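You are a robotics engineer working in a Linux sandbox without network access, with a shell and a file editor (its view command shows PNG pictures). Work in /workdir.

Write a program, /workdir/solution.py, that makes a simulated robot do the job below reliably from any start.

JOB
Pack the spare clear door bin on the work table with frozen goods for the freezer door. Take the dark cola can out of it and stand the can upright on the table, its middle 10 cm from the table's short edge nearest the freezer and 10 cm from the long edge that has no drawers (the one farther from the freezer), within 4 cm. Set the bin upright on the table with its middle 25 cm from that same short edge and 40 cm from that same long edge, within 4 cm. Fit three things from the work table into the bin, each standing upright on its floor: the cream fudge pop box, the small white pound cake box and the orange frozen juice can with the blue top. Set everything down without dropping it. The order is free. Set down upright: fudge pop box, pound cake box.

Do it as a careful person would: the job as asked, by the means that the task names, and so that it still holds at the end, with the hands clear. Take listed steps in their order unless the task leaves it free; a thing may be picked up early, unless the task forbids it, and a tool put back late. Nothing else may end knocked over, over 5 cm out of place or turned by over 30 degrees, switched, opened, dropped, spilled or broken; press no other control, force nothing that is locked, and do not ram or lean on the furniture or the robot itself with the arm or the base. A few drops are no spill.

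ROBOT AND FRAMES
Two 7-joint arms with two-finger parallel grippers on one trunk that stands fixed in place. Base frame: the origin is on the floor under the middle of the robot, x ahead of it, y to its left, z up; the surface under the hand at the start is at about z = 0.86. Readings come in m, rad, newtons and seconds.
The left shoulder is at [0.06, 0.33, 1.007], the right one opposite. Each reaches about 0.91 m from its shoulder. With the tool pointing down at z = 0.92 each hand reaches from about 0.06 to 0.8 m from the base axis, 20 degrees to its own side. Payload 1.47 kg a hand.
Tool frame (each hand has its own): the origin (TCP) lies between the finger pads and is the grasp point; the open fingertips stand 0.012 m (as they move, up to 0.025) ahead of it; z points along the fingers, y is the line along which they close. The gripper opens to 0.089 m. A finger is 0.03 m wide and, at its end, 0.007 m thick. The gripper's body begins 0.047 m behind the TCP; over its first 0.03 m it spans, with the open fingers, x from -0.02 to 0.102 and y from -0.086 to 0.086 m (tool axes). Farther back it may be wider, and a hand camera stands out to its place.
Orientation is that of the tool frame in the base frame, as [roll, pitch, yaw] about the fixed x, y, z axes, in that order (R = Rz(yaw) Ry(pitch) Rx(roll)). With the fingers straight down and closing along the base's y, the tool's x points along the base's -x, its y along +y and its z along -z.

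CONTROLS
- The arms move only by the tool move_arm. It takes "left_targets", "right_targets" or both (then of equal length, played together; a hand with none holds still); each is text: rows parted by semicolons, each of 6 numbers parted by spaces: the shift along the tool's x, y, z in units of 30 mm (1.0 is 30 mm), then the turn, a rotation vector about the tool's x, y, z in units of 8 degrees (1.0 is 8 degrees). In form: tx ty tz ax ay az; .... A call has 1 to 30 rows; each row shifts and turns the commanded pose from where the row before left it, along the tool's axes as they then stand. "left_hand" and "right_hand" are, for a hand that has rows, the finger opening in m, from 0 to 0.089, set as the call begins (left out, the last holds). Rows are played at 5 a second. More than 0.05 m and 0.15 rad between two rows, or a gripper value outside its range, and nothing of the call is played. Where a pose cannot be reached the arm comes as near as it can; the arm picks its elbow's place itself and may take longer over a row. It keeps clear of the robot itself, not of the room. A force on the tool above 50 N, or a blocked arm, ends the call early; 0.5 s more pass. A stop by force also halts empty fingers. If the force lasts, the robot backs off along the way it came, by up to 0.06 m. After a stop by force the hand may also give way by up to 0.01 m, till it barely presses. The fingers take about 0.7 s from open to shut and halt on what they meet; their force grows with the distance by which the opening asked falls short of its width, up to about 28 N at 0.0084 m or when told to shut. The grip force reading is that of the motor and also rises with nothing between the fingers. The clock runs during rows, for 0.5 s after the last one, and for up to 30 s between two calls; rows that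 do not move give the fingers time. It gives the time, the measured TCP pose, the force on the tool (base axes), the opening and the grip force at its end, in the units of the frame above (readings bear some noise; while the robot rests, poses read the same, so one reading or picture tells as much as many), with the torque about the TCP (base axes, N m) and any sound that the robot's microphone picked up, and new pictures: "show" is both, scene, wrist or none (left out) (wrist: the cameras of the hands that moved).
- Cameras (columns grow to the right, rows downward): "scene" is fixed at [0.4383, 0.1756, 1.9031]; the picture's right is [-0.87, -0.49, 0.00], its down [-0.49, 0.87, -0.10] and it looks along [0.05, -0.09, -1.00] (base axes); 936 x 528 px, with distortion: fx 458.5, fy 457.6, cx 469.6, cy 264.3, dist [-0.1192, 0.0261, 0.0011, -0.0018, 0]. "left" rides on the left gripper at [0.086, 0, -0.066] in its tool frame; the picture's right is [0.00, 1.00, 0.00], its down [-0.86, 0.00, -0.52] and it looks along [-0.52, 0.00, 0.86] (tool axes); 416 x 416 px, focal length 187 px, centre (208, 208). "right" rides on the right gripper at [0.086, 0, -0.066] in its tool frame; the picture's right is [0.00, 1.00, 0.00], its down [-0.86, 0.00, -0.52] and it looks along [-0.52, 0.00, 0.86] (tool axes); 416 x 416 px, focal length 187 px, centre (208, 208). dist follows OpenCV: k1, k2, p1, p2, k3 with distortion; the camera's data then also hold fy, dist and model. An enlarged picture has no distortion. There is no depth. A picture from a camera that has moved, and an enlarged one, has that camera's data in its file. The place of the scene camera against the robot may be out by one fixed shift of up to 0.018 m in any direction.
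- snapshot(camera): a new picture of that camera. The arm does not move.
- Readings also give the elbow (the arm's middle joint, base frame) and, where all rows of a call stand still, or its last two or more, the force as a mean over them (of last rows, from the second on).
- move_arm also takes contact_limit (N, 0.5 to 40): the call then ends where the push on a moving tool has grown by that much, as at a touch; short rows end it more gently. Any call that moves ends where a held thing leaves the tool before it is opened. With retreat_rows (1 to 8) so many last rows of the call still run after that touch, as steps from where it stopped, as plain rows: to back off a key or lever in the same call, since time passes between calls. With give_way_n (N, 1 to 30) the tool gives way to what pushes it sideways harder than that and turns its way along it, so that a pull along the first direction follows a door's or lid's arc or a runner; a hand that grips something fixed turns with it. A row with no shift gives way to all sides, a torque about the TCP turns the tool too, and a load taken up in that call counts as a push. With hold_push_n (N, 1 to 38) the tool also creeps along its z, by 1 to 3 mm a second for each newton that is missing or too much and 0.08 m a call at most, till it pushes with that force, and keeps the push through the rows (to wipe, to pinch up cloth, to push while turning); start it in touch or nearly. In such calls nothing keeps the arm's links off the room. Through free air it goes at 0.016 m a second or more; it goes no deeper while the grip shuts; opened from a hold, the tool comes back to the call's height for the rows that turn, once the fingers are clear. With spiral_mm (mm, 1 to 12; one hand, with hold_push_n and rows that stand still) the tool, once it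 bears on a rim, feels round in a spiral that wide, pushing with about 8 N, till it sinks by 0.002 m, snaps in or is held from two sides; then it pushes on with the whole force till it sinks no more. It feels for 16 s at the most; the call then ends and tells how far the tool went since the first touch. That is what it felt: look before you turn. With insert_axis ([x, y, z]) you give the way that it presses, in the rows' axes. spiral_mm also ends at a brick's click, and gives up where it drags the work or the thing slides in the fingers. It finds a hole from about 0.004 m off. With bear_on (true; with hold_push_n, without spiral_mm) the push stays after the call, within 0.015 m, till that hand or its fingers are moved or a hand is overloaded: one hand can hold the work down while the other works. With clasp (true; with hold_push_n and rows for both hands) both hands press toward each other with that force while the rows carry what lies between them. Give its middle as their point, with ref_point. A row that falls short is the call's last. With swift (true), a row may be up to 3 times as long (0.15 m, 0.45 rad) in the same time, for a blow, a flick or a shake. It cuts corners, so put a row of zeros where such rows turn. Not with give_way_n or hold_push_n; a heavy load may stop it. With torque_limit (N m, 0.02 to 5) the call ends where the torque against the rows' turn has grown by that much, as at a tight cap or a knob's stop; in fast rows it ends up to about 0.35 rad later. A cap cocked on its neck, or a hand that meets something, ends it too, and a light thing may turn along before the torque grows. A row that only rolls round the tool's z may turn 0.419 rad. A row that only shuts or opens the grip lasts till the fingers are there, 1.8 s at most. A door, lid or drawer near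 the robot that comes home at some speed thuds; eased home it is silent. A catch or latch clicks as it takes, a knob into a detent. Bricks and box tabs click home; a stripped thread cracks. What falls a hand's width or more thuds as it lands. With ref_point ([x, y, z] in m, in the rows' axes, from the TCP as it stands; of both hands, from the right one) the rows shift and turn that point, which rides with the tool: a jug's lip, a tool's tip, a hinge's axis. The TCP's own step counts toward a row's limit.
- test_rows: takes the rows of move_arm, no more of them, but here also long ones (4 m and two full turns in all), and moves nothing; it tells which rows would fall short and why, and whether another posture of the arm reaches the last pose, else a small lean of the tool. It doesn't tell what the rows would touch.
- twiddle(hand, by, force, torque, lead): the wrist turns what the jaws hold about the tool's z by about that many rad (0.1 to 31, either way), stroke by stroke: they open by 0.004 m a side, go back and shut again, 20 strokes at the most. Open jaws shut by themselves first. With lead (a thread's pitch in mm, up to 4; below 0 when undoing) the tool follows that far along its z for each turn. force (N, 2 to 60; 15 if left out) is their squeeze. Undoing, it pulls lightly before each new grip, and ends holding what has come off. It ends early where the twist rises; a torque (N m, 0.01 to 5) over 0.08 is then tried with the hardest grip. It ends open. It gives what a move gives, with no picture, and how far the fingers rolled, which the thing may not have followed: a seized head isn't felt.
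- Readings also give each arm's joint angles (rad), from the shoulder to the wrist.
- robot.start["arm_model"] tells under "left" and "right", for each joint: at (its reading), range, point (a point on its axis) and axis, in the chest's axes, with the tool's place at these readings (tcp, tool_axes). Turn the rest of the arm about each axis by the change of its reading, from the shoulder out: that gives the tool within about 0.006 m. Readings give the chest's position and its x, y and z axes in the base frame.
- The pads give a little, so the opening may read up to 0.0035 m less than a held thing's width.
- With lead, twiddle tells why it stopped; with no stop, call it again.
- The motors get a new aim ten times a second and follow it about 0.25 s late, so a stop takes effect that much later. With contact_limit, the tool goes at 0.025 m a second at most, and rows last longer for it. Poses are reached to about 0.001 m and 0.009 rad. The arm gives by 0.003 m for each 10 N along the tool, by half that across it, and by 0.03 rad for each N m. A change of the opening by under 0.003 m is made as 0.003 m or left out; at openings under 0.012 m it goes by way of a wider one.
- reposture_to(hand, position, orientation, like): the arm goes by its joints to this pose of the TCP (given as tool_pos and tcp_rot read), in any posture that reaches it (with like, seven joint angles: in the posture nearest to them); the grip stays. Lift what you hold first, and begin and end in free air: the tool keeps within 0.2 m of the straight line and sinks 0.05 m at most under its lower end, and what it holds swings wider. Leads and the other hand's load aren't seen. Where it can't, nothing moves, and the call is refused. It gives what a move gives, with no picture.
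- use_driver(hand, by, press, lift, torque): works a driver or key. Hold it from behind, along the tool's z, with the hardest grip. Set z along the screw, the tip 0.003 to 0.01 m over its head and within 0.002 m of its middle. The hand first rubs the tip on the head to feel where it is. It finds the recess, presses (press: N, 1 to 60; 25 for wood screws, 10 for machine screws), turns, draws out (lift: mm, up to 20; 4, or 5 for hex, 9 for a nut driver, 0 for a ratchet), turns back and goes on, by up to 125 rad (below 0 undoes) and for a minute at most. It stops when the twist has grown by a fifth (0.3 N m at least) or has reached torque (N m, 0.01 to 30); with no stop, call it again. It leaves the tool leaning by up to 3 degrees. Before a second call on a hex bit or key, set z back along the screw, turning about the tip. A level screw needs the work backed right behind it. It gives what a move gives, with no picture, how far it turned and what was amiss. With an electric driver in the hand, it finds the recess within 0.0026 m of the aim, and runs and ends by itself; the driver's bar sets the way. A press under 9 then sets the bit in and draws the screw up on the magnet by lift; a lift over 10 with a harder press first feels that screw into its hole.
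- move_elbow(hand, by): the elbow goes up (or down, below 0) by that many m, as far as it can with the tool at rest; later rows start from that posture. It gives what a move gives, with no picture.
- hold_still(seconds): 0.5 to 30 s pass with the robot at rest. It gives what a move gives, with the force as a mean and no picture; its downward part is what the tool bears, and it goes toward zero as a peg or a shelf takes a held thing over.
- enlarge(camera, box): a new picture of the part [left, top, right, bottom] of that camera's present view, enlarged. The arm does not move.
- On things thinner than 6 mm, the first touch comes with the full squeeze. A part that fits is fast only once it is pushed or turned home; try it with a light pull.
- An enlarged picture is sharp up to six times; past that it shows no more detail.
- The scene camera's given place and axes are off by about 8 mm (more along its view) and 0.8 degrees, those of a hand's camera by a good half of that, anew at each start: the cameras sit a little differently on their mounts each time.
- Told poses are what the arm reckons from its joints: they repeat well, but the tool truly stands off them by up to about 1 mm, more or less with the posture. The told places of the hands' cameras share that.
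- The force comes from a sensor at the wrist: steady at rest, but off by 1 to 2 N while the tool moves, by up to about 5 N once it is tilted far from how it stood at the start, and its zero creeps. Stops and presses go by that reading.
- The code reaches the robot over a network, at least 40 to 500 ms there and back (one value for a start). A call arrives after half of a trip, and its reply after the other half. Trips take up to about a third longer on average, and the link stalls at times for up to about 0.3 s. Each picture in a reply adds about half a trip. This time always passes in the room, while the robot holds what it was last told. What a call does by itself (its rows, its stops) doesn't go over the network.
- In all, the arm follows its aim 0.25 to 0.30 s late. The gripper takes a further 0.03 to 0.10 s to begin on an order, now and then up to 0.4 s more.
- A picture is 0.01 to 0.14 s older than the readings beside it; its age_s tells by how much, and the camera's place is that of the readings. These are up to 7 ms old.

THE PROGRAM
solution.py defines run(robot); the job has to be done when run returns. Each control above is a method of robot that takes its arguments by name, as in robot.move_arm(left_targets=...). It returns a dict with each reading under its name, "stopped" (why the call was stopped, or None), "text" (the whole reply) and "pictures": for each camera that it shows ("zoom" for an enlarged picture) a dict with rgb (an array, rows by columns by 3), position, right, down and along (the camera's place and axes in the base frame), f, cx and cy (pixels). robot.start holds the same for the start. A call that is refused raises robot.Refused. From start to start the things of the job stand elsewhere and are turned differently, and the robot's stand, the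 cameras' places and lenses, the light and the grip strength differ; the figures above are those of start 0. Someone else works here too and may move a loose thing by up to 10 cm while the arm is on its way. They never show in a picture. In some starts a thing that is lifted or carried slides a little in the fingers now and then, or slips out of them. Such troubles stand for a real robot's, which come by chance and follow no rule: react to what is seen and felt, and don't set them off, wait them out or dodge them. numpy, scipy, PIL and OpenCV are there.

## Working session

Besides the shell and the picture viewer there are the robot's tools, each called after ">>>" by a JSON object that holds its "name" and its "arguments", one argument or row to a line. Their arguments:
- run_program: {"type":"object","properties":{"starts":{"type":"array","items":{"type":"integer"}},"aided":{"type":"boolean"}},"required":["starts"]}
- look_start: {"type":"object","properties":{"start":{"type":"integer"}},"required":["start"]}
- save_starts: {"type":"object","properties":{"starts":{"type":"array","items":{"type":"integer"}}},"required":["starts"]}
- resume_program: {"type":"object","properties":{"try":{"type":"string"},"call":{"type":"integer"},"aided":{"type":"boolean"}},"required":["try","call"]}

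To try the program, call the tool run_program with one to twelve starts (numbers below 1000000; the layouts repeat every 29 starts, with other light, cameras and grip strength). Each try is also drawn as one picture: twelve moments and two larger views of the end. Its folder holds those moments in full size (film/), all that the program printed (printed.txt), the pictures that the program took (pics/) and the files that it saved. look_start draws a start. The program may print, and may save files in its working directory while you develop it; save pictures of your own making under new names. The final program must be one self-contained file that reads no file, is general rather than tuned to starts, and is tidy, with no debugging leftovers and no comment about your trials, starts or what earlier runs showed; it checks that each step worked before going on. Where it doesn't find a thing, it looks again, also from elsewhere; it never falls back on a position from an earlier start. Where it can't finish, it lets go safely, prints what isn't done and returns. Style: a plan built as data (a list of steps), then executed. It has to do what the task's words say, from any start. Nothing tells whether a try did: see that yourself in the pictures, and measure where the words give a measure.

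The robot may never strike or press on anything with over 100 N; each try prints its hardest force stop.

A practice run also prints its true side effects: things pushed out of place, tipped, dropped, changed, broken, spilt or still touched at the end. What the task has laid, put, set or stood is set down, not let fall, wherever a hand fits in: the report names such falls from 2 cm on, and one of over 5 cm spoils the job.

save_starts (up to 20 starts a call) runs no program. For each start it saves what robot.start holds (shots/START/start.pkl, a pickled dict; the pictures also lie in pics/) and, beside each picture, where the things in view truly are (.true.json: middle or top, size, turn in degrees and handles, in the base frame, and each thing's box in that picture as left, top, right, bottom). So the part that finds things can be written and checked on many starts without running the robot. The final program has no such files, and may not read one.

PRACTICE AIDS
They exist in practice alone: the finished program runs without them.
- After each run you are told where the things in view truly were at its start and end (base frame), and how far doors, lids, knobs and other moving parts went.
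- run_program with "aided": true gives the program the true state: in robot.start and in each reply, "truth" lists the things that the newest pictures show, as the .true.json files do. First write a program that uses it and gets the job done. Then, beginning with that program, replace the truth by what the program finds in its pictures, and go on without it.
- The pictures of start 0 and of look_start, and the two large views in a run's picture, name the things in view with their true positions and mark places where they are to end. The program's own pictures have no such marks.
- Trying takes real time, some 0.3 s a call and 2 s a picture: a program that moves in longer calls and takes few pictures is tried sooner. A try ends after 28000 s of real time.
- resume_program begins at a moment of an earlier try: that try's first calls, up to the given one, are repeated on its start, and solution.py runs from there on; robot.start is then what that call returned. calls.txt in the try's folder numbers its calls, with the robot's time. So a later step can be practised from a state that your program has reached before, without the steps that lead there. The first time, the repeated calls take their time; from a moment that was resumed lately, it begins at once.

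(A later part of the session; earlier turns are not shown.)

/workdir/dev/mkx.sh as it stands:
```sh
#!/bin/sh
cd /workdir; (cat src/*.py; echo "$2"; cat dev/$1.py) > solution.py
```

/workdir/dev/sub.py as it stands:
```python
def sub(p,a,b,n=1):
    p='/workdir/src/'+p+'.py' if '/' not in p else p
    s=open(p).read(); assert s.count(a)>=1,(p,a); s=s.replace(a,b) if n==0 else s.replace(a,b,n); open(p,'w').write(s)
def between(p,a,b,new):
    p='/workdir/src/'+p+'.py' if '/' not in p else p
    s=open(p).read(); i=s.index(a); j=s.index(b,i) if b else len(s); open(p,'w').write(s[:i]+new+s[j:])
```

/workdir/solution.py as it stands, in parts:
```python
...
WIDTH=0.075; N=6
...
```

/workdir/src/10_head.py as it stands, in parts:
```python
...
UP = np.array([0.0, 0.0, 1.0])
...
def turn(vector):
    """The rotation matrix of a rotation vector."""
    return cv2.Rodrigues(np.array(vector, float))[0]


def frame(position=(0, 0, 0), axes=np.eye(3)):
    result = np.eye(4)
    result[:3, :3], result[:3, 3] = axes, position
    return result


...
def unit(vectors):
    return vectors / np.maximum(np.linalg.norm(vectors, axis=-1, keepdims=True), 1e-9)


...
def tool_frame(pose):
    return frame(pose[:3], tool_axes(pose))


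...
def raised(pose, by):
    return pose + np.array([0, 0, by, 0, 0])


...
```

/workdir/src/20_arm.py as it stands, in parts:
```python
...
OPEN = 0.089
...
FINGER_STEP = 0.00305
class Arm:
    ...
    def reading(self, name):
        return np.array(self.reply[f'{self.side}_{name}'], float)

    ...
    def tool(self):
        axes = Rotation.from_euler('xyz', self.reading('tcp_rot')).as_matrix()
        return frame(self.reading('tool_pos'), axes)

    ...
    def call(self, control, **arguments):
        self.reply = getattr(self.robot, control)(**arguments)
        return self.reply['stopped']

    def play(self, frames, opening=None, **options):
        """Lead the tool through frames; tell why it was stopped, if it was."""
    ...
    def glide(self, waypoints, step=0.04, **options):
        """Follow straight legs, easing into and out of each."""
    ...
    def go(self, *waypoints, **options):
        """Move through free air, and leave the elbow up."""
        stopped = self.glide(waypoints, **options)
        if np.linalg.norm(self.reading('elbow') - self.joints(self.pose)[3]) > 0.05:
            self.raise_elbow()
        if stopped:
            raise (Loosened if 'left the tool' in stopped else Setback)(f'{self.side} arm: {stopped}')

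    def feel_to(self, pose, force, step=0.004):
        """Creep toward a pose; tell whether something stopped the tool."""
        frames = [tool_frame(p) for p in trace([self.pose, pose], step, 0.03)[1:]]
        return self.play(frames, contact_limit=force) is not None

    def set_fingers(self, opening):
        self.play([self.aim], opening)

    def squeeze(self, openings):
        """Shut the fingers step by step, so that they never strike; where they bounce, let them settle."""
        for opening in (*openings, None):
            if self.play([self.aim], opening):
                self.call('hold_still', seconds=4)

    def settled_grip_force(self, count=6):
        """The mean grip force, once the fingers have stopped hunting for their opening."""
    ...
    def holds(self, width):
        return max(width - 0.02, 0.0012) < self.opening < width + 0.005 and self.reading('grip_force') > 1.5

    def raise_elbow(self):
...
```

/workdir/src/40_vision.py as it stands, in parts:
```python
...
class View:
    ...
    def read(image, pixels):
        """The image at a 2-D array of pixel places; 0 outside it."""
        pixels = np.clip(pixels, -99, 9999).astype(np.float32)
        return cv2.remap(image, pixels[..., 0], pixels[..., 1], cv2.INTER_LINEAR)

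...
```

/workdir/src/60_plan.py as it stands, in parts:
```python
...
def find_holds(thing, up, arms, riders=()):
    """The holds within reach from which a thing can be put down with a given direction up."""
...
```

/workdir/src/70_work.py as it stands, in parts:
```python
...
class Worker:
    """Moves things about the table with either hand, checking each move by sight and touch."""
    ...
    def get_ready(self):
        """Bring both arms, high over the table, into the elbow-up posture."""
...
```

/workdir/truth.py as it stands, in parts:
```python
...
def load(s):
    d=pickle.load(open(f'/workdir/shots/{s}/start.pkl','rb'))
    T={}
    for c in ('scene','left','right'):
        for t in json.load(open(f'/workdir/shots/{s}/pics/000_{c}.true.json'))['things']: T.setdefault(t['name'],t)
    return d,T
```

>>> {"name": "run_program", "arguments": {
  "starts": [53,64,49,47,27,50],
  "aided": true
}}

```text
start 53: the program crashed; ended at 113 s after 51 calls; force stops 0; side effects: cake is still touched; picture: runs/050_start53/film.png
truly, at the start (base frame, m): drink can middle [0.61, 0.042, 0.921], turned 90.0 degrees; work table top [0.95, 0.1, 0.86], turned 90.0 degrees; door bin middle [0.612, 0.042, 0.908], turned 90.0 degrees; fudge pop box middle [0.681, -0.234, 0.922], turned -14.0 degrees; spare door bin top [0.61, 0.042, 0.863], turned 90.0 degrees; pound cake box middle [0.447, 0.44, 0.922], turned -96.0 degrees; frozen juice can middle [0.498, 0.349, 0.915], turned -179.0 degrees
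truly, at the end (base frame, m): drink can middle [0.61, 0.042, 0.921], turned 90.0 degrees; work table top [0.95, 0.1, 0.86], turned 90.0 degrees; door bin middle [0.612, 0.042, 0.908], turned 90.0 degrees; fudge pop box middle [0.681, -0.234, 0.922], turned -14.0 degrees; spare door bin top [0.61, 0.042, 0.863], turned 90.0 degrees; pound cake box middle [0.448, 0.44, 0.923], turned -96.0 degrees; frozen juice can middle [0.498, 0.349, 0.915], turned -179.0 degrees
Traceback (most recent call last):
  File "solution.py", line 1792, in run
    W.take(cake,h); z=arm.tool[2,3]
    ~~~~~~^^^^^^^^
  File "solution.py", line 1566, in take
    raise Setback(f'the fingers missed the {thing.name}')
<run_path>.Setback: the fingers missed the pound cake box

start 64: the program ran to its end; ended at 556 s after 282 calls; force stops 0; side effects: none; picture: runs/050_start64/film.png
truly, at the start (base frame, m): drink can middle [0.56, 0.033, 0.921], turned 90.0 degrees; work table top [0.9, 0.1, 0.86], turned 90.0 degrees; door bin middle [0.562, 0.033, 0.908], turned 90.0 degrees; fudge pop box middle [0.53, -0.241, 0.922], turned -10.0 degrees; spare door bin top [0.56, 0.033, 0.863], turned 90.0 degrees; pound cake box middle [0.684, 0.34, 0.922], turned 19.0 degrees; frozen juice can middle [0.627, 0.296, 0.891], turned -164.0 degrees
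truly, at the end (base frame, m): drink can middle [0.56, 0.033, 0.921], turned 90.0 degrees; work table top [0.9, 0.1, 0.86], turned 90.0 degrees; door bin middle [0.562, 0.033, 0.908], turned 90.0 degrees; fudge pop box middle [0.53, -0.241, 0.922], turned -10.0 degrees; pound cake box middle [0.684, 0.339, 0.922], turned 19.0 degrees; frozen juice can middle [0.587, 0.281, 0.892], turned -161.0 degrees; ice cube tray middle [0.92, 0.12, 0.876], turned -180.0 degrees; water bottle middle [0.92, -0.04, 0.966], turned 90.0 degrees
left 11/2.8!! LATE13| 10/3.2!!:11P 12/2.7!! 12/3.6! LATE5| 11/2.6!! 12/2.2!! 13/3.0! | 11/1.7! 13/3.5! | 12/3.4! SLATE4| 11/2.6! 12/2.3 14/3.6! S|

start 49: the program ran to its end; ended at 443 s after 174 calls; force stops 0; side effects: none; picture: runs/050_start49/film.png
truly, at the start (base frame, m): drink can middle [0.56, 0.204, 0.921], turned 90.0 degrees; work table top [0.9, 0.15, 0.86], turned 90.0 degrees; door bin middle [0.562, 0.204, 0.908], turned 90.0 degrees; fudge pop box middle [0.491, -0.114, 0.922], turned 101.0 degrees; spare door bin top [0.56, 0.204, 0.863], turned 90.0 degrees; pound cake box middle [0.475, 0.512, 0.922], turned 85.0 degrees; frozen juice can middle [0.352, 0.399, 0.915], turned 178.0 degrees
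truly, at the end (base frame, m): drink can middle [0.56, 0.204, 0.921], turned 90.0 degrees; work table top [0.9, 0.15, 0.86], turned 90.0 degrees; door bin middle [0.562, 0.204, 0.908], turned 90.0 degrees; fudge pop box middle [0.491, -0.114, 0.922], turned 101.0 degrees; spare door bin top [0.56, 0.204, 0.863], turned 90.0 degrees; pound cake box middle [0.475, 0.511, 0.922], turned 85.0 degrees; frozen juice can middle [0.352, 0.399, 0.915], turned 178.0 degrees
left 11/2.5! 13/2.8!! | 12/3.1 | 12/3.1 | 12/3.0 | 12/3.1P | 12/3.3 |

start 47: the program ran to its end; ended at 418 s after 172 calls; force stops 0; side effects: none; picture: runs/050_start47/film.png
truly, at the start (base frame, m): drink can middle [0.617, 0.1, 0.921], turned 90.0 degrees; work table top [0.9, 0.1, 0.86], turned 90.0 degrees; door bin middle [0.619, 0.1, 0.908], turned 90.0 degrees; fudge pop box middle [0.527, -0.196, 0.922], turned 144.0 degrees; spare door bin top [0.617, 0.1, 0.863], turned 90.0 degrees; pound cake box middle [0.704, 0.418, 0.922], turned 155.0 degrees; frozen juice can middle [0.373, 0.406, 0.915], turned -161.0 degrees
truly, at the end (base frame, m): drink can middle [0.617, 0.1, 0.921], turned 90.0 degrees; work table top [0.9, 0.1, 0.86], turned 90.0 degrees; door bin middle [0.619, 0.1, 0.908], turned 90.0 degrees; fudge pop box middle [0.527, -0.196, 0.922], turned 144.0 degrees; spare door bin top [0.617, 0.1, 0.863], turned 90.0 degrees; pound cake box middle [0.706, 0.422, 0.922], turned 155.0 degrees; frozen juice can middle [0.373, 0.406, 0.915], turned -161.0 degrees; ice cube tray middle [0.92, 0.12, 0.876], turned -180.0 degrees
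left 11/3.6 | 11/1.7! 13/4.0 | 12/3.1 | 11/2.8 | 12/2.9 | 11/3.1 |

start 27: the program ran to its end; ended at 414 s after 158 calls; force stops 0; side effects: none; picture: runs/050_start27/film.png
truly, at the start (base frame, m): drink can middle [0.601, 0.1, 0.921], turned 90.0 degrees; work table top [0.9, 0.1, 0.86], turned 90.0 degrees; door bin middle [0.603, 0.1, 0.908], turned 90.0 degrees; fudge pop box middle [0.582, -0.157, 0.922], turned -61.0 degrees; spare door bin top [0.601, 0.1, 0.863], turned 90.0 degrees; pound cake box middle [0.72, 0.411, 0.922], turned -123.0 degrees; frozen juice can middle [0.254, 0.409, 0.915], turned -85.0 degrees
truly, at the end (base frame, m): drink can middle [0.601, 0.1, 0.921], turned 90.0 degrees; work table top [0.9, 0.1, 0.86], turned 90.0 degrees; door bin middle [0.603, 0.1, 0.908], turned 90.0 degrees; fudge pop box middle [0.582, -0.157, 0.922], turned -61.0 degrees; spare door bin top [0.601, 0.1, 0.863], turned 90.0 degrees; pound cake box middle [0.725, 0.408, 0.922], turned -123.0 degrees; frozen juice can middle [0.254, 0.409, 0.915], turned -85.0 degrees; ice cube tray middle [0.92, 0.12, 0.876], turned -180.0 degrees
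left 10/4.1! | 10/4.0 | 11/4.0!P | 10/3.9 | 11/2.8 | 10/3.8 |

start 50: the program ran to its end; ended at 537 s after 259 calls; force stops 0; side effects: cake broken; picture: runs/050_start50/film.png
truly, at the start (base frame, m): drink can middle [0.644, 0.2, 0.921], turned 90.0 degrees; work table top [0.9, 0.2, 0.86], turned 90.0 degrees; door bin middle [0.646, 0.2, 0.908], turned 90.0 degrees; fudge pop box middle [0.604, -0.088, 0.922], turned -13.0 degrees; spare door bin top [0.644, 0.2, 0.863], turned 90.0 degrees; pound cake box middle [0.775, 0.567, 0.922], turned 143.0 degrees; frozen juice can middle [0.297, 0.399, 0.915], turned -95.0 degrees
truly, at the end (base frame, m): drink can middle [0.644, 0.2, 0.921], turned 90.0 degrees; work table top [0.9, 0.2, 0.86], turned 90.0 degrees; door bin middle [0.646, 0.2, 0.908], turned 90.0 degrees; fudge pop box middle [0.604, -0.088, 0.922], turned -13.0 degrees; spare door bin top [0.644, 0.2, 0.863], turned 90.0 degrees; pound cake box middle [0.779, 0.573, 0.922], turned 143.0 degrees; frozen juice can middle [0.297, 0.399, 0.915], turned -95.0 degrees; ice cube tray middle [0.92, 0.22, 0.876], turned -180.0 degrees
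left 12/2.7!!! | 13/3.4 | 11/1.8!! 14/3.9 | 11/2.6 13/3.1 | 11/1.7!! 13/3.0! | 13/2.6 12/1.3! 14/1.4!!! 16/2.5!! |
```

```bash
cd /workdir; cat > dev/x9.py <<'EOF'

def run(robot):
    W=Worker(robot); T={t['name']:t for t in robot.start['truth']}
    t=T['pound cake box']; cake=W.bench.things['cake']
    cake.place=frame(t['centre'],turn(np.radians(t['yaw'])*UP))
    W.get_ready()
    holds=[h for h in find_holds(cake,UP,W.arms) if abs(h.width-WIDTH)<1e-3]
    h=min(holds,key=lambda h:h.cost); arm=h.arm; g=h.grip; out=[]
    arm.go(h.hover); arm.feel_to(g,5)
    f=open('exp.txt','w'); A=[0]; call=arm.call
    def c2(n,**k):
        s=call(n,**k); out.append('%s%+.1f/%.1f%s'%('h' if n=='hold_still' else '',arm.opening*1000-A[0],arm.reading('grip_force'),'!'*bool(s and 'left the' in s))); return s
    arm.call=c2
    for dent in DENTS:
        out.clear(); A[0]=WIDTH*1000-dent
        for a in np.arange(A[0],WIDTH*1000+4,3.05)[::-1]:
            out.append('[%.0f]'%(a-A[0]))
            if arm.play([arm.aim],a/1000): arm.call('hold_still',seconds=3)
        for _ in range(4): arm.call('hold_still',seconds=0.8)
        up=raised(g,0.016); inn=up+np.r_[-0.05*unit((g[:3]-arm.shoulder)*[1,1,0]),0,0]
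        out.append('LIFT'); arm.glide([up],step=0.008)
        for _ in range(4): arm.glide([inn,up],step=0.025)
        arm.call('hold_still',seconds=10)
        arm.feel_to(raised(g,-0.01),1.5,0.002); s=(arm.tool[2,3]-g[2])*1000
        f.write('dent %.1f slid %.0f: '%(dent,s)+' '.join(out)+'\n'); f.flush()
        arm.set_fingers(OPEN); arm.glide([g])
EOF
dev/mkx.sh x9 "WIDTH=0.075; DENTS=[9.5,10.8,11.6]*4"
```

```text
(no output)
```

>>> {"name": "run_program", "arguments": {
  "starts": [64,53],
  "aided": true
}}

```text
start 64: the program ran to its end; ended at 507 s after 245 calls; force stops 0; side effects: none; picture: runs/051_start64/film.png
truly, at the start (base frame, m): drink can middle [0.56, 0.033, 0.921], turned 90.0 degrees; work table top [0.9, 0.1, 0.86], turned 90.0 degrees; door bin middle [0.562, 0.033, 0.908], turned 90.0 degrees; fudge pop box middle [0.53, -0.241, 0.922], turned -10.0 degrees; spare door bin top [0.56, 0.033, 0.863], turned 90.0 degrees; pound cake box middle [0.684, 0.34, 0.922], turned 19.0 degrees; frozen juice can middle [0.627, 0.296, 0.891], turned -164.0 degrees
truly, at the end (base frame, m): drink can middle [0.56, 0.033, 0.921], turned 90.0 degrees; work table top [0.9, 0.1, 0.86], turned 90.0 degrees; door bin middle [0.562, 0.033, 0.908], turned 90.0 degrees; fudge pop box middle [0.53, -0.241, 0.922], turned -10.0 degrees; pound cake box middle [0.682, 0.345, 0.922], turned 19.0 degrees; frozen juice can middle [0.584, 0.28, 0.892], turned -161.0 degrees; ice cube tray middle [0.92, 0.12, 0.876], turned -180.0 degrees; water bottle middle [0.92, -0.04, 0.966], turned 90.0 degrees

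start 53: the program ran to its end; ended at 527 s after 241 calls; force stops 0; side effects: none; picture: runs/051_start53/film.png
truly, at the start (base frame, m): drink can middle [0.61, 0.042, 0.921], turned 90.0 degrees; work table top [0.95, 0.1, 0.86], turned 90.0 degrees; door bin middle [0.612, 0.042, 0.908], turned 90.0 degrees; fudge pop box middle [0.681, -0.234, 0.922], turned -14.0 degrees; spare door bin top [0.61, 0.042, 0.863], turned 90.0 degrees; pound cake box middle [0.447, 0.44, 0.922], turned -96.0 degrees; frozen juice can middle [0.498, 0.349, 0.915], turned -179.0 degrees
truly, at the end (base frame, m): drink can middle [0.61, 0.042, 0.921], turned 90.0 degrees; work table top [0.95, 0.1, 0.86], turned 90.0 degrees; door bin middle [0.612, 0.042, 0.908], turned 90.0 degrees; fudge pop box middle [0.681, -0.234, 0.922], turned -14.0 degrees; spare door bin top [0.61, 0.042, 0.863], turned 90.0 degrees; pound cake box middle [0.449, 0.44, 0.922], turned -96.0 degrees; frozen juice can middle [0.498, 0.349, 0.915], turned -179.0 degrees
```

```bash
cd /workdir; cat runs/051_start64/exp.txt; echo; cat runs/051_start53/exp.txt
```

```text
dent 9.5 slid 15: [12] +12.6/0.1 [9] +9.7/0.7 [6] +6.8/0.2! h+6.8/0.5 [3] +2.0/2.3 [0] +0.4/3.2 h+0.4/2.7 h+0.4/3.4 h+0.4/3.5 h+0.4/3.7 LIFT +0.1/3.2 +0.1/2.7! +0.4/3.4 +0.4/2.4 +0.4/2.9 h+0.4/2.9 +0.4/2.7
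dent 10.8 slid 15: [12] +12.0/0.2 [9] +9.1/0.2 [6] +4.9/1.9 [3] +3.3/1.9 [0] +2.4/0.8 h+0.1/3.0 h+0.1/2.9 h+0.1/2.3 h+0.1/2.7 LIFT +0.1/2.5 +0.1/2.7! +0.1/2.1 +0.1/1.7 +0.1/2.8 h+0.1/2.0 +0.4/2.7
dent 11.6 slid -1: [15] +15.0/0.0 [12] +12.1/0.1 [9] +7.3/1.0 [6] +5.4/1.9 [3] +4.1/5.2! h+3.5/2.2 [0] +2.5/8.2! h-0.7/10.7 h+3.2/0.0 h+2.2/6.5 h+0.0/3.5 h+0.0/2.2 LIFT +0.0/2.5 +0.0/2.4 +0.0/1.7 +0.0/2.3 +0.0/2.0 h+0.0/2.3 +0.0/2.7
dent 9.5 slid 16: [12] +12.6/0.1 [9] +9.4/0.1 [6] +6.5/0.2! h+6.5/0.6 [3] +3.6/1.0! h+3.6/0.0 [0] -0.9/2.9 h-0.9/2.7 h-0.9/3.0 h-0.9/2.9 h-0.9/3.0 LIFT -1.2/2.1! -1.2/2.1 -1.2/2.8 -0.9/2.9 -0.9/2.9 h-1.2/2.7 -0.9/3.3
dent 10.8 slid 16: [12] +12.3/0.1 [9] +9.7/0.6 [6] +6.2/1.0 [3] +3.6/4.0! h+3.3/1.7 [0] +1.1/3.2! h+0.4/2.7 h+0.4/2.7 h+0.4/2.8 h+0.4/2.9 h+0.4/2.2 LIFT +0.4/2.6 +0.4/1.8! +0.1/2.4 +0.4/3.1 +0.4/3.4 h+0.1/2.8 +0.4/2.9
dent 11.6 slid 16: [15] +15.0/0.1 [12] +12.1/0.0 [9] +9.6/0.9 [6] +6.7/0.9! h+6.7/1.1 [3] +4.1/1.6! h+3.8/1.7 [0] +0.9/4.2! h+1.2/2.9 h+1.2/2.8 h+1.2/3.0 h+1.2/3.0 h+1.2/3.1 LIFT +0.9/2.4 +1.2/2.7 +1.2/2.6 +0.9/2.6 +1.2/2.8 h+0.9/2.6 +0.9/3.1
dent 9.5 slid 15: [12] +12.6/0.1 [9] +9.4/0.0 [6] +0.1/6.7 [3] +3.3/0.9 [0] +1.1/1.2! h+1.1/2.5 h+1.1/1.3 h+1.1/1.9 h+1.1/1.3 h+1.1/1.8 LIFT +1.1/2.0 +1.1/1.8 +1.1/2.1 +1.1/2.6 +1.1/1.9 h+1.1/1.8 +1.1/2.1
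dent 10.8 slid 15: [12] +12.0/0.2 [9] +8.8/0.1 [6] +5.9/1.2 [3] +2.7/1.9 [0] +0.1/2.8 h+0.1/2.8 h+0.1/3.4 h+0.1/2.7 h+0.1/2.7 LIFT +0.1/2.5 -0.2/2.3! -0.2/2.0 -0.2/2.2 +0.1/3.0 h-0.2/2.5 +0.1/2.4
dent 11.6 slid 14: [15] +15.3/0.1 [12] +12.8/0.1 [9] +9.6/0.0 [6] +5.1/1.3 [3] +3.2/2.1 [0] -4.5/10.1! h+0.3/2.4 h+0.3/2.3 h+0.3/2.7 h+0.3/2.7 h+0.3/2.7 LIFT +0.3/2.3 +0.3/2.3 +0.6/2.9 +0.6/3.0 +0.6/2.7 h+0.3/2.9 +0.6/2.6
dent 9.5 slid 16: [12] +12.6/0.1 [9] +9.4/0.0 [6] +6.2/0.3! h+6.2/0.6 [3] +3.6/0.8! h+3.6/0.7 [0] +1.1/1.8! h+1.1/1.6 h+1.1/1.8 h+1.1/1.2 h+1.1/1.2 h+1.1/1.9 LIFT +1.4/1.9 +1.1/2.1 +1.1/1.9 +1.1/1.7 +1.1/1.2 h+0.4/2.0 +1.1/1.9
dent 10.8 slid 16: [12] +12.0/0.0 [9] +9.1/1.0 [6] +5.9/0.2 [3] +2.7/1.9 [0] +0.4/5.6! h+0.1/2.9 h+0.1/2.4 h+0.1/2.5 h+0.1/2.8 h+0.1/2.4 LIFT +0.1/2.2 -0.2/2.2! +0.1/2.4 +0.1/3.0 +0.1/2.5 h+0.1/2.6 +0.1/3.1
dent 11.6 slid 15: [15] +15.3/0.0 [12] +12.8/0.1 [9] +9.6/0.3 [6] +5.7/0.7 [3] +3.2/1.8 [0] -2.9/0.1! h+3.5/0.0 h+1.2/5.7 h+0.3/3.5 h-4.5/4.5 h+3.2/0.9 LIFT +2.2/0.0 +0.3/4.2 +0.0/14.7! +0.9/3.0 +0.9/2.9 h+0.9/1.8 +0.9/2.4

dent 9.5 slid -1: [12] +12.4/0.1 [9] +9.7/0.9 [6] +6.1/1.6 [3] +3.6/1.9! h+3.6/1.3 [0] -0.7/4.4! h-0.7/4.0 h-0.7/3.4 h-0.7/3.8 h-0.7/3.5 h-0.7/3.1 LIFT -1.1/3.0 -1.1/2.7 -1.1/3.1 -1.1/2.1 -1.1/2.8 h-1.1/2.6 -1.1/3.0
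dent 10.8 slid -0: [12] +11.8/0.1 [9] +9.1/0.8 [6] +4.9/1.4 [3] +2.9/2.7 [0] +3.8/1.2! h+0.6/2.5 h+0.6/2.1 h+0.6/2.1 h+0.6/2.4 h+0.6/2.4 LIFT +0.6/1.9 +0.6/2.1 +0.6/1.5 +0.6/1.3 +0.6/1.5 h+0.6/2.0 +0.6/1.8
dent 11.6 slid -0: [15] +15.4/0.0 [12] +12.2/0.1 [9] +9.9/1.0 [6] +6.3/0.8 [3] +2.1/2.3 [0] +4.3/7.1! h+0.1/2.4 h+0.1/3.0 h+0.1/2.1 h+0.1/2.5 h+0.1/2.5 LIFT +0.1/2.0 +0.1/1.1 +0.1/2.4 +0.1/2.2 +0.1/1.7 h+0.1/2.4 +0.1/2.7
dent 9.5 slid 1: [12] +12.1/0.0 [9] +8.8/0.1 [6] +6.1/0.9 [3] +3.6/1.6! h+3.6/0.7 [0] +0.6/4.2! h-0.7/3.3 h-0.7/3.1 h-0.7/3.2 h-0.7/3.3 h-0.7/2.6 LIFT -1.4/2.0 -1.4/2.1 -1.4/1.6 -1.4/1.7 -1.4/2.0 h-1.4/2.1 -1.4/2.3
dent 10.8 slid 1: [12] +11.8/0.0 [9] +9.1/0.3 [6] +5.8/1.5 [3] +2.6/2.5 [0] -0.1/2.7 h-0.1/2.6 h-0.1/3.0 h-0.1/3.2 h-0.1/3.1 LIFT -0.7/1.7 -0.7/2.6 -0.7/1.3 -0.7/1.6 -0.7/2.1 h-0.7/2.1 -0.1/2.1
dent 11.6 slid 1: [15] +15.4/0.0 [12] +12.2/0.1 [9] +9.3/0.0 [6] +6.6/0.5! h+6.6/0.6 [3] +1.8/2.2 [0] +0.7/2.8 h+0.7/3.7 h+0.7/3.2 h+0.7/3.5 h+0.7/3.1 LIFT +0.1/1.8 +0.1/2.6 +0.1/2.5 +0.1/2.1 +0.1/2.5 h+0.1/1.9 +0.1/2.5
dent 9.5 slid 1: [12] +12.1/0.1 [9] +8.8/0.0 [6] +6.1/0.7 [3] +3.3/0.6! h+3.3/0.9 [0] -0.7/2.7 h-0.7/2.5 h-0.7/2.6 h-0.7/2.7 h-0.7/2.4 LIFT -1.1/1.7 -1.1/1.6 -1.1/1.4 -1.1/1.6 -1.1/1.9 h-1.1/2.3 -0.7/2.1
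dent 10.8 slid 0: [12] +12.1/0.1 [9] +9.4/0.2 [6] +4.9/1.2 [3] +2.9/2.3 [0] +0.2/3.6! h+0.2/3.2 h+0.2/2.2 h+0.2/2.6 h+0.2/2.7 h+0.2/2.4 LIFT -0.1/2.1 -0.1/1.9 -0.1/2.1 -0.1/1.9 -0.1/2.1 h-0.1/2.1 -0.1/2.7
dent 11.6 slid -1: [15] +15.4/0.1 [12] +12.6/0.2 [9] +9.3/0.4 [6] +6.3/0.7 [3] +3.7/1.2! h+3.7/1.6 [0] +0.7/4.2 h-2.2/0.0 h+3.0/5.7 h-1.8/14.2 h-0.9/3.9 LIFT -1.5/3.5 -1.5/3.1 -1.5/2.8 -1.5/3.1 -1.5/3.1 h-1.5/3.0 -0.9/3.2
dent 9.5 slid 1: [12] +12.4/0.0 [9] +9.4/0.0 [6] +6.5/0.3 [3] +3.3/0.8! h+3.3/0.4 [0] +0.9/1.3! h-1.4/3.5 h-1.4/2.1 h-1.4/2.7 h-1.4/2.5 h-1.4/2.7 LIFT -2.0/2.3 -2.0/2.0 -2.0/2.0 -2.0/1.4 -2.0/1.9 h-2.0/1.6 -2.0/2.1
dent 10.8 slid 1: [12] +12.7/0.0 [9] +9.4/0.0 [6] +5.5/1.1 [3] +2.2/1.9 [0] +0.6/2.5 h+0.6/1.5 h+0.6/2.2 h+0.6/2.3 h+0.6/2.6 LIFT +0.2/1.3 +0.2/1.6 +0.2/1.6 +0.2/1.6 +0.2/1.3 h+0.2/1.9 +0.2/2.1
dent 11.6 slid 1: [15] +15.1/0.0 [12] +12.2/0.0 [9] +9.3/0.7 [6] +6.6/0.0! h+6.6/1.1 [3] +1.8/2.4 [0] +0.1/3.5 h+0.1/3.4 h+0.1/4.0 h+0.1/3.6 h+0.1/3.2 LIFT -0.2/2.1 -0.2/2.4 -0.2/1.7 -0.2/1.9 -0.2/1.9 h-0.2/2.4 -0.2/2.6
```

```bash
cd /workdir; cat > dev/x10.py <<'EOF'

def run(robot):
    import json
    W=Worker(robot); T={t['name']:t for t in robot.start['truth']}
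    t=T['pound cake box']; cake=W.bench.things['cake']
    if t['tilt']: print('lying'); return
    cake.place=frame(t['centre'],turn(np.radians(t['yaw'])*UP))
    W.get_ready()
    holds=[h for h in find_holds(cake,UP,W.arms) if abs(h.width-WIDTH)<1e-3]
    h=min(holds,key=lambda h:h.cost); arm=h.arm; g=h.grip; out=[]
    near=min((np.array(v['centre'])-t['centre'] for k,v in T.items() if k in('frozen juice can','fudge pop box','door bin')),key=np.linalg.norm)
    d=unit((g[:3]-arm.shoulder)*[1,1,0])*-1
    if np.linalg.norm(near)<0.2 and d@near>0: d=np.cross(UP,d); d*=-np.sign(d@near)
    arm.go(h.hover); arm.feel_to(g,5)
    f=open('exp.jsonl','w'); call=arm.call
    def c2(n,**k):
        s=call(n,**k); out.append((n[0],arm.opening*1000,float(arm.reading('grip_force')),bool(s and 'left the' in s))); return s
    arm.call=c2
    for dent in DENTS:
        out.clear(); R=dict(dent=dent,width=WIDTH*1000,tilt=g[4])
        arm.squeeze(np.arange(WIDTH-dent/1000,WIDTH+0.004,FINGER_STEP)[::-1]); R['squeeze']=list(out); out.clear()
        R['F']=arm.settled_grip_force(); R['o']=arm.opening*1000; R['settle']=list(out); out.clear()
        up=raised(g,0.012); inn=raised(g,0.018)+np.r_[0.05*d,0,0]
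        arm.play([tool_frame(up)]); arm.call('hold_still',seconds=6)
        arm.feel_to(raised(g,-0.004),1.5,0.002); R['s1']=(arm.tool[2,3]-g[2])*1000; R['pluck']=list(out); out.clear()
        if R['s1']<6:
            up=raised(g,0.018); arm.glide([up],step=0.009)
            arm.glide([inn,up]*4,step=0.025); arm.call('hold_still',seconds=15)
            arm.feel_to(raised(g,-0.01),1.5,0.002); R['s2']=(arm.tool[2,3]-g[2])*1000; R['carry']=list(out)
        f.write(json.dumps(R)+'\n'); f.flush()
        arm.set_fingers(min(OPEN,WIDTH+0.014)); arm.glide([g])
EOF
dev/mkx.sh x10 "WIDTH=0.075; DENTS=[9,10,8,11,7,9,10,8]"
cat > dev/grip.py <<'EOF'
import json,glob,sys,numpy as np
for f in sorted(sum((glob.glob('/workdir/runs/%s/exp.jsonl'%g) for g in sys.argv[1:]),[])):
    out=[]
    for l in open(f):
        R=json.loads(l); low=min(x[1] for x in R['squeeze']+R['settle'])
        s='%g>%.1f/%.1f'%(R['dent'],R['width']-R['o'],R['F'])+'!'*any(x[3] for x in R['squeeze'][-3:])+'H'*(len(R['settle'])>6)
        s+=':%.0f'%R['s1']*(R['s1']>3.5)
        if 's2' in R: s+='L%.0f'%(R['s2']-R['s1'])*(R['s2']-R['s1']>2)
        s+='*'*any(abs(x[1]-R['o'])>1.5 for x in R['pluck']+R.get('carry',[]))
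        out.append((R['dent'],s))
    print(f.split('/')[-2][4:],'t%.1f'%R['tilt'],' '.join(s for _,s in sorted(out,key=lambda x:x[0])))
EOF
python - <<'EOF'
import glob,json
for s in range(29):
    try:
        import pickle
        fs=glob.glob('/workdir/shots/%d/pics/*scene*.true.json'%s)
        T=json.load(open(fs[0])); T=T if isinstance(T,list) else T.get('things',T)
        print(s,[t['name'][:5] for t in T if t.get('tilt') and t['name'] in('pound cake box','frozen juice can','fudge pop box')],end=' ')
    except Exception as e: print(s,'?',e,end=' ')
EOF
```

```text
0 [] 1 [] 2 [] 3 [] 4 ['pound'] 5 [] 6 ['froze'] 7 [] 8 [] 9 [] 10 [] 11 [] 12 [] 13 [] 14 [] 15 [] 16 [] 17 [] 18 [] 19 [] 20 [] 21 [] 22 [] 23 [] 24 [] 25 [] 26 [] 27 [] 28 [] 
```

>>> {"name": "run_program", "arguments": {
  "starts": [64,50,53,49,47,23,24,25,30,32,40,52],
  "aided": true
}}

```text
start 64: the program ran to its end; ended at 335 s after 162 calls; force stops 0; side effects: none; picture: runs/052_start64/film.png
truly, at the start (base frame, m): drink can middle [0.56, 0.033, 0.921], turned 90.0 degrees; work table top [0.9, 0.1, 0.86], turned 90.0 degrees; door bin middle [0.562, 0.033, 0.908], turned 90.0 degrees; fudge pop box middle [0.53, -0.241, 0.922], turned -10.0 degrees; spare door bin top [0.56, 0.033, 0.863], turned 90.0 degrees; pound cake box middle [0.684, 0.34, 0.922], turned 19.0 degrees; frozen juice can middle [0.627, 0.296, 0.891], turned -164.0 degrees
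truly, at the end (base frame, m): drink can middle [0.56, 0.033, 0.921], turned 90.0 degrees; work table top [0.9, 0.1, 0.86], turned 90.0 degrees; door bin middle [0.562, 0.033, 0.908], turned 90.0 degrees; fudge pop box middle [0.53, -0.241, 0.922], turned -10.0 degrees; pound cake box middle [0.683, 0.34, 0.922], turned 19.0 degrees; frozen juice can middle [0.627, 0.295, 0.891], turned -164.0 degrees; ice cube tray middle [0.92, 0.12, 0.876], turned -180.0 degrees; water bottle middle [0.92, -0.04, 0.966], turned 90.0 degrees

start 50: the program ran to its end; ended at 346 s after 163 calls; force stops 0; side effects: none; picture: runs/052_start50/film.png
truly, at the start (base frame, m): drink can middle [0.644, 0.2, 0.921], turned 90.0 degrees; work table top [0.9, 0.2, 0.86], turned 90.0 degrees; door bin middle [0.646, 0.2, 0.908], turned 90.0 degrees; fudge pop box middle [0.604, -0.088, 0.922], turned -13.0 degrees; spare door bin top [0.644, 0.2, 0.863], turned 90.0 degrees; pound cake box middle [0.775, 0.567, 0.922], turned 143.0 degrees; frozen juice can middle [0.297, 0.399, 0.915], turned -95.0 degrees
truly, at the end (base frame, m): drink can middle [0.644, 0.2, 0.921], turned 90.0 degrees; work table top [0.9, 0.2, 0.86], turned 90.0 degrees; door bin middle [0.646, 0.2, 0.908], turned 90.0 degrees; fudge pop box middle [0.604, -0.088, 0.922], turned -13.0 degrees; spare door bin top [0.644, 0.2, 0.863], turned 90.0 degrees; pound cake box middle [0.778, 0.572, 0.922], turned 143.0 degrees; frozen juice can middle [0.297, 0.399, 0.915], turned -95.0 degrees; ice cube tray middle [0.92, 0.22, 0.876], turned -180.0 degrees

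start 53: the program ran to its end; ended at 391 s after 172 calls; force stops 0; side effects: none; picture: runs/052_start53/film.png
truly, at the start (base frame, m): drink can middle [0.61, 0.042, 0.921], turned 90.0 degrees; work table top [0.95, 0.1, 0.86], turned 90.0 degrees; door bin middle [0.612, 0.042, 0.908], turned 90.0 degrees; fudge pop box middle [0.681, -0.234, 0.922], turned -14.0 degrees; spare door bin top [0.61, 0.042, 0.863], turned 90.0 degrees; pound cake box middle [0.447, 0.44, 0.922], turned -96.0 degrees; frozen juice can middle [0.498, 0.349, 0.915], turned -179.0 degrees
truly, at the end (base frame, m): drink can middle [0.61, 0.042, 0.921], turned 90.0 degrees; work table top [0.95, 0.1, 0.86], turned 90.0 degrees; door bin middle [0.612, 0.042, 0.908], turned 90.0 degrees; fudge pop box middle [0.681, -0.234, 0.922], turned -14.0 degrees; spare door bin top [0.61, 0.042, 0.863], turned 90.0 degrees; pound cake box middle [0.447, 0.439, 0.922], turned -96.0 degrees; frozen juice can middle [0.498, 0.349, 0.915], turned -179.0 degrees

start 49: the program ran to its end; ended at 413 s after 166 calls; force stops 0; side effects: none; picture: runs/052_start49/film.png
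truly, at the start (base frame, m): drink can middle [0.56, 0.204, 0.921], turned 90.0 degrees; work table top [0.9, 0.15, 0.86], turned 90.0 degrees; door bin middle [0.562, 0.204, 0.908], turned 90.0 degrees; fudge pop box middle [0.491, -0.114, 0.922], turned 101.0 degrees; spare door bin top [0.56, 0.204, 0.863], turned 90.0 degrees; pound cake box middle [0.475, 0.512, 0.922], turned 85.0 degrees; frozen juice can middle [0.352, 0.399, 0.915], turned 178.0 degrees
truly, at the end (base frame, m): drink can middle [0.56, 0.204, 0.921], turned 90.0 degrees; work table top [0.9, 0.15, 0.86], turned 90.0 degrees; door bin middle [0.562, 0.204, 0.908], turned 90.0 degrees; fudge pop box middle [0.491, -0.114, 0.922], turned 101.0 degrees; spare door bin top [0.56, 0.204, 0.863], turned 90.0 degrees; pound cake box middle [0.477, 0.511, 0.922], turned 85.0 degrees; frozen juice can middle [0.352, 0.399, 0.915], turned 178.0 degrees

start 47: the program ran to its end; ended at 340 s after 155 calls; force stops 0; side effects: none; picture: runs/052_start47/film.png
truly, at the start (base frame, m): drink can middle [0.617, 0.1, 0.921], turned 90.0 degrees; work table top [0.9, 0.1, 0.86], turned 90.0 degrees; door bin middle [0.619, 0.1, 0.908], turned 90.0 degrees; fudge pop box middle [0.527, -0.196, 0.922], turned 144.0 degrees; spare door bin top [0.617, 0.1, 0.863], turned 90.0 degrees; pound cake box middle [0.704, 0.418, 0.922], turned 155.0 degrees; frozen juice can middle [0.373, 0.406, 0.915], turned -161.0 degrees
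truly, at the end (base frame, m): drink can middle [0.617, 0.1, 0.921], turned 90.0 degrees; work table top [0.9, 0.1, 0.86], turned 90.0 degrees; door bin middle [0.619, 0.1, 0.908], turned 90.0 degrees; fudge pop box middle [0.527, -0.196, 0.922], turned 144.0 degrees; spare door bin top [0.617, 0.1, 0.863], turned 90.0 degrees; pound cake box middle [0.704, 0.42, 0.922], turned 155.0 degrees; frozen juice can middle [0.373, 0.406, 0.915], turned -161.0 degrees; ice cube tray middle [0.92, 0.12, 0.876], turned -180.0 degrees

start 23: the program ran to its end; ended at 393 s after 168 calls; force stops 0; side effects: none; picture: runs/052_start23/film.png
truly, at the start (base frame, m): drink can middle [0.56, 0.16, 0.921], turned 90.0 degrees; work table top [0.9, 0.1, 0.86], turned 90.0 degrees; door bin middle [0.562, 0.16, 0.908], turned 90.0 degrees; fudge pop box middle [0.467, -0.183, 0.922], turned -152.0 degrees; spare door bin top [0.56, 0.16, 0.863], turned 90.0 degrees; pound cake box middle [0.365, 0.333, 0.922], turned 67.0 degrees; frozen juice can middle [0.339, 0.427, 0.915], turned -90.0 degrees
truly, at the end (base frame, m): drink can middle [0.56, 0.16, 0.921], turned 90.0 degrees; work table top [0.9, 0.1, 0.86], turned 90.0 degrees; door bin middle [0.562, 0.16, 0.908], turned 90.0 degrees; fudge pop box middle [0.467, -0.183, 0.922], turned -152.0 degrees; spare door bin top [0.56, 0.16, 0.863], turned 90.0 degrees; pound cake box middle [0.363, 0.334, 0.922], turned 67.0 degrees; frozen juice can middle [0.339, 0.427, 0.915], turned -90.0 degrees

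start 24: the program ran to its end; ended at 323 s after 158 calls; force stops 0; side effects: none; picture: runs/052_start24/film.png
truly, at the start (base frame, m): drink can middle [0.61, 0.042, 0.921], turned 90.0 degrees; work table top [0.95, 0.1, 0.86], turned 90.0 degrees; door bin middle [0.612, 0.042, 0.908], turned 90.0 degrees; fudge pop box middle [0.681, -0.234, 0.922], turned -14.0 degrees; spare door bin top [0.61, 0.042, 0.863], turned 90.0 degrees; pound cake box middle [0.447, 0.44, 0.922], turned -96.0 degrees; frozen juice can middle [0.498, 0.349, 0.915], turned -179.0 degrees
truly, at the end (base frame, m): drink can middle [0.61, 0.042, 0.921], turned 90.0 degrees; work table top [0.95, 0.1, 0.86], turned 90.0 degrees; door bin middle [0.612, 0.042, 0.908], turned 90.0 degrees; fudge pop box middle [0.681, -0.234, 0.922], turned -14.0 degrees; spare door bin top [0.61, 0.042, 0.863], turned 90.0 degrees; pound cake box middle [0.446, 0.44, 0.922], turned -96.0 degrees; frozen juice can middle [0.498, 0.349, 0.915], turned -179.0 degrees

start 25: the program ran to its end; ended at 379 s after 166 calls; force stops 0; side effects: none; picture: runs/052_start25/film.png
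truly, at the start (base frame, m): drink can middle [0.67, 0.1, 0.921], turned 90.0 degrees; work table top [0.95, 0.1, 0.86], turned 90.0 degrees; door bin middle [0.672, 0.1, 0.908], turned 90.0 degrees; fudge pop box middle [0.62, -0.215, 0.922], turned -32.0 degrees; spare door bin top [0.67, 0.1, 0.863], turned 90.0 degrees; pound cake box middle [0.772, 0.38, 0.922], turned -112.0 degrees; frozen juice can middle [0.316, 0.433, 0.915], turned 173.0 degrees
truly, at the end (base frame, m): drink can middle [0.67, 0.1, 0.921], turned 90.0 degrees; work table top [0.95, 0.1, 0.86], turned 90.0 degrees; door bin middle [0.672, 0.1, 0.908], turned 90.0 degrees; fudge pop box middle [0.62, -0.215, 0.922], turned -32.0 degrees; spare door bin top [0.67, 0.1, 0.863], turned 90.0 degrees; pound cake box middle [0.777, 0.378, 0.922], turned -112.0 degrees; frozen juice can middle [0.316, 0.433, 0.915], turned 173.0 degrees; ice cube tray middle [0.97, 0.12, 0.876], turned -180.0 degrees

start 30: the program ran to its end; ended at 311 s after 156 calls; force stops 0; side effects: none; picture: runs/052_start30/film.png
truly, at the start (base frame, m): drink can middle [0.641, 0.1, 0.921], turned 90.0 degrees; work table top [0.9, 0.1, 0.86], turned 90.0 degrees; door bin middle [0.643, 0.1, 0.908], turned 90.0 degrees; fudge pop box middle [0.7, -0.17, 0.922], turned 159.0 degrees; spare door bin top [0.641, 0.1, 0.863], turned 90.0 degrees; pound cake box middle [0.418, 0.334, 0.922], turned 47.0 degrees; frozen juice can middle [0.543, 0.431, 0.915], turned -89.0 degrees
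truly, at the end (base frame, m): drink can middle [0.641, 0.1, 0.921], turned 90.0 degrees; work table top [0.9, 0.1, 0.86], turned 90.0 degrees; door bin middle [0.643, 0.1, 0.908], turned 90.0 degrees; fudge pop box middle [0.7, -0.17, 0.922], turned 159.0 degrees; spare door bin top [0.641, 0.1, 0.863], turned 90.0 degrees; pound cake box middle [0.416, 0.335, 0.922], turned 47.0 degrees; frozen juice can middle [0.543, 0.431, 0.915], turned -89.0 degrees

start 32: the program ran to its end; ended at 354 s after 166 calls; force stops 0; side effects: none; picture: runs/052_start32/film.png
truly, at the start (base frame, m): drink can middle [0.593, 0.1, 0.921], turned 90.0 degrees; work table top [0.9, 0.1, 0.86], turned 90.0 degrees; door bin middle [0.595, 0.1, 0.908], turned 90.0 degrees; fudge pop box middle [0.511, -0.127, 0.922], turned 180.0 degrees; spare door bin top [0.593, 0.1, 0.863], turned 90.0 degrees; pound cake box middle [0.518, 0.467, 0.922], turned -83.0 degrees; frozen juice can middle [0.458, 0.343, 0.915], turned -171.0 degrees
truly, at the end (base frame, m): drink can middle [0.593, 0.1, 0.921], turned 90.0 degrees; work table top [0.9, 0.1, 0.86], turned 90.0 degrees; door bin middle [0.595, 0.1, 0.908], turned 90.0 degrees; fudge pop box middle [0.511, -0.127, 0.922], turned 180.0 degrees; spare door bin top [0.593, 0.1, 0.863], turned 90.0 degrees; pound cake box middle [0.519, 0.468, 0.922], turned -83.0 degrees; frozen juice can middle [0.458, 0.343, 0.915], turned -171.0 degrees; cloth drawer middle [0.582, 0.299, 0.734], slid to -0.0 (shut 0.0, open 0.36)
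truly, parts that move: cloth drawer slides from 0 (shut) to 360 (open) mm: -0 at the start, -0 to -0 on the way, -0 at the end

start 40: the program ran to its end; ended at 290 s after 148 calls; force stops 0; side effects: none; picture: runs/052_start40/film.png
truly, at the start (base frame, m): drink can middle [0.607, 0.15, 0.921], turned 90.0 degrees; work table top [0.9, 0.15, 0.86], turned 90.0 degrees; door bin middle [0.609, 0.15, 0.908], turned 90.0 degrees; fudge pop box middle [0.526, -0.06, 0.922], turned 178.0 degrees; spare door bin top [0.607, 0.15, 0.863], turned 90.0 degrees; pound cake box middle [0.656, 0.417, 0.922], turned -21.0 degrees; frozen juice can middle [0.453, 0.494, 0.915], turned -89.0 degrees
truly, at the end (base frame, m): drink can middle [0.607, 0.15, 0.921], turned 90.0 degrees; work table top [0.9, 0.15, 0.86], turned 90.0 degrees; door bin middle [0.609, 0.15, 0.908], turned 90.0 degrees; fudge pop box middle [0.526, -0.06, 0.922], turned 178.0 degrees; spare door bin top [0.607, 0.15, 0.863], turned 90.0 degrees; pound cake box middle [0.656, 0.416, 0.922], turned -21.0 degrees; frozen juice can middle [0.453, 0.494, 0.915], turned -89.0 degrees; ice cube tray middle [0.92, 0.17, 0.876], turned -180.0 degrees

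start 52: the program ran to its end; ended at 321 s after 158 calls; force stops 0; side effects: none; picture: runs/052_start52/film.png
truly, at the start (base frame, m): drink can middle [0.56, 0.16, 0.921], turned 90.0 degrees; work table top [0.9, 0.1, 0.86], turned 90.0 degrees; door bin middle [0.562, 0.16, 0.908], turned 90.0 degrees; fudge pop box middle [0.467, -0.183, 0.922], turned -152.0 degrees; spare door bin top [0.56, 0.16, 0.863], turned 90.0 degrees; pound cake box middle [0.365, 0.333, 0.922], turned 67.0 degrees; frozen juice can middle [0.339, 0.427, 0.915], turned -90.0 degrees
truly, at the end (base frame, m): drink can middle [0.56, 0.16, 0.921], turned 90.0 degrees; work table top [0.9, 0.1, 0.86], turned 90.0 degrees; door bin middle [0.562, 0.16, 0.908], turned 90.0 degrees; fudge pop box middle [0.467, -0.183, 0.922], turned -152.0 degrees; spare door bin top [0.56, 0.16, 0.863], turned 90.0 degrees; pound cake box middle [0.363, 0.333, 0.922], turned 67.0 degrees; frozen juice can middle [0.339, 0.427, 0.915], turned -90.0 degrees
```

```bash
cd /workdir; python dev/grip.py '052*'
```

```text
start23 t0.0 7>6.6/1.8!:11 8>6.9/2.2:10 8>7.5/2.4:11 9>7.8/2.3:4 9>7.8/2.2L8 10>9.3/3.1 10>9.0/2.7 11>10.2/3.9
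start24 t0.0 7>7.0/2.2:10 8>7.7/2.3:11 8>7.7/2.0:11 9>9.0/2.9 9>8.7/2.7:10 10>10.3/3.7 10>9.3/3.0!:11 11>10.6/4.3
start25 t-0.3 7>6.6/2.2:9 8>7.3/2.3:12 8>7.9/2.3:9 9>8.9/3.3 9>8.9/2.8 10>9.5/3.2 10>10.2/3.9 11>10.2/3.6
start30 t0.0 7>6.1/1.6:10 8>7.8/2.5:10 8>7.5/2.2:11 9>8.3/2.9:9 9>8.3/2.8:9 10>9.1/3.4 10>9.1/3.5 11>10.2/4.1
start32 t0.0 7>6.2/1.7:9 8>7.1/1.9!:10 8>7.4/2.4:11 9>7.8/2.8 9>8.2/2.6 10>8.5/3.0:6 10>9.5/3.0 11>10.2/3.9
start40 t0.0 7>6.2/1.3:11 8>7.4/2.3:12 8>7.4/2.2:10 9>7.7/2.4:10 9>8.3/2.9:11 10>9.0/2.4:12 10>9.0/3.1:11 11>9.9/3.9
start47 t-0.2 7>7.7/1.2!:11 8>8.7/2.0:12 8>8.7/1.5:9 9>8.1/2.4!:11 9>9.5/2.5:10 10>9.8/1.6 10>10.6/2.8 11>10.2/2.3!:11
start49 t0.0 7>6.6/1.2!:11 8>8.6/2.8:11 8>7.8/1.7!:11 9>8.2/2.1!:10 9>8.6/2.1!:10 10>9.4/2.4! 10>11.0/3.9 11>11.0/4.1
start50 t-0.5 7>6.6/0.8!:11 8>9.0/2.0:9 8>9.0/2.4:12 9>10.2/4.0 9>10.2/2.6:10 10>9.8/2.2!:11 10>10.7/2.6L2 11>11.7/3.2
start52 t0.0 7>6.3/1.7:10 8>7.8/2.3:9 8>7.4/2.3:10 9>7.8/2.4:12 9>8.2/2.1:11 10>9.1/3.2!L8 10>9.1/3.2L3 11>10.2/3.6
start53 t0.0 7>7.0/1.2:10 8>7.0/1.8!:10 8>8.6/2.0!:10 9>7.9/2.3!:8 9>9.8/3.0 10>10.9/4.5! 10>10.2/2.9 11>12.2/4.0!
start64 t0.0 7>7.2/1.5:12 8>8.4/2.7:12 8>8.1/2.2:10 9>7.8/2.3!:11 9>8.4/2.1!:11 10>11.0/3.5! 10>10.7/3.7! 11>10.7/3.2!
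```

```bash
cd /workdir; cat > /tmp/ed.py <<'EOF'
exec(open('/workdir/dev/sub.py').read())
sub('20_arm','''        return max(width - 0.02, 0.0012) < self.opening < width + 0.005 and self.reading('grip_force') > 1.5
''','''        return (max(width - 0.02, 0.0012) < self.opening < width + 0.005 and
                (self.reading('grip_force') > 1.8 or self.settled_grip_force() > 0.7))
''')
EOF
python /tmp/ed.py; dev/mkx.sh x10 "WIDTH=0.05; DENTS=[7,8,6,9,7.5,8.5,6.5,8]"
```

```text
(no output)
```

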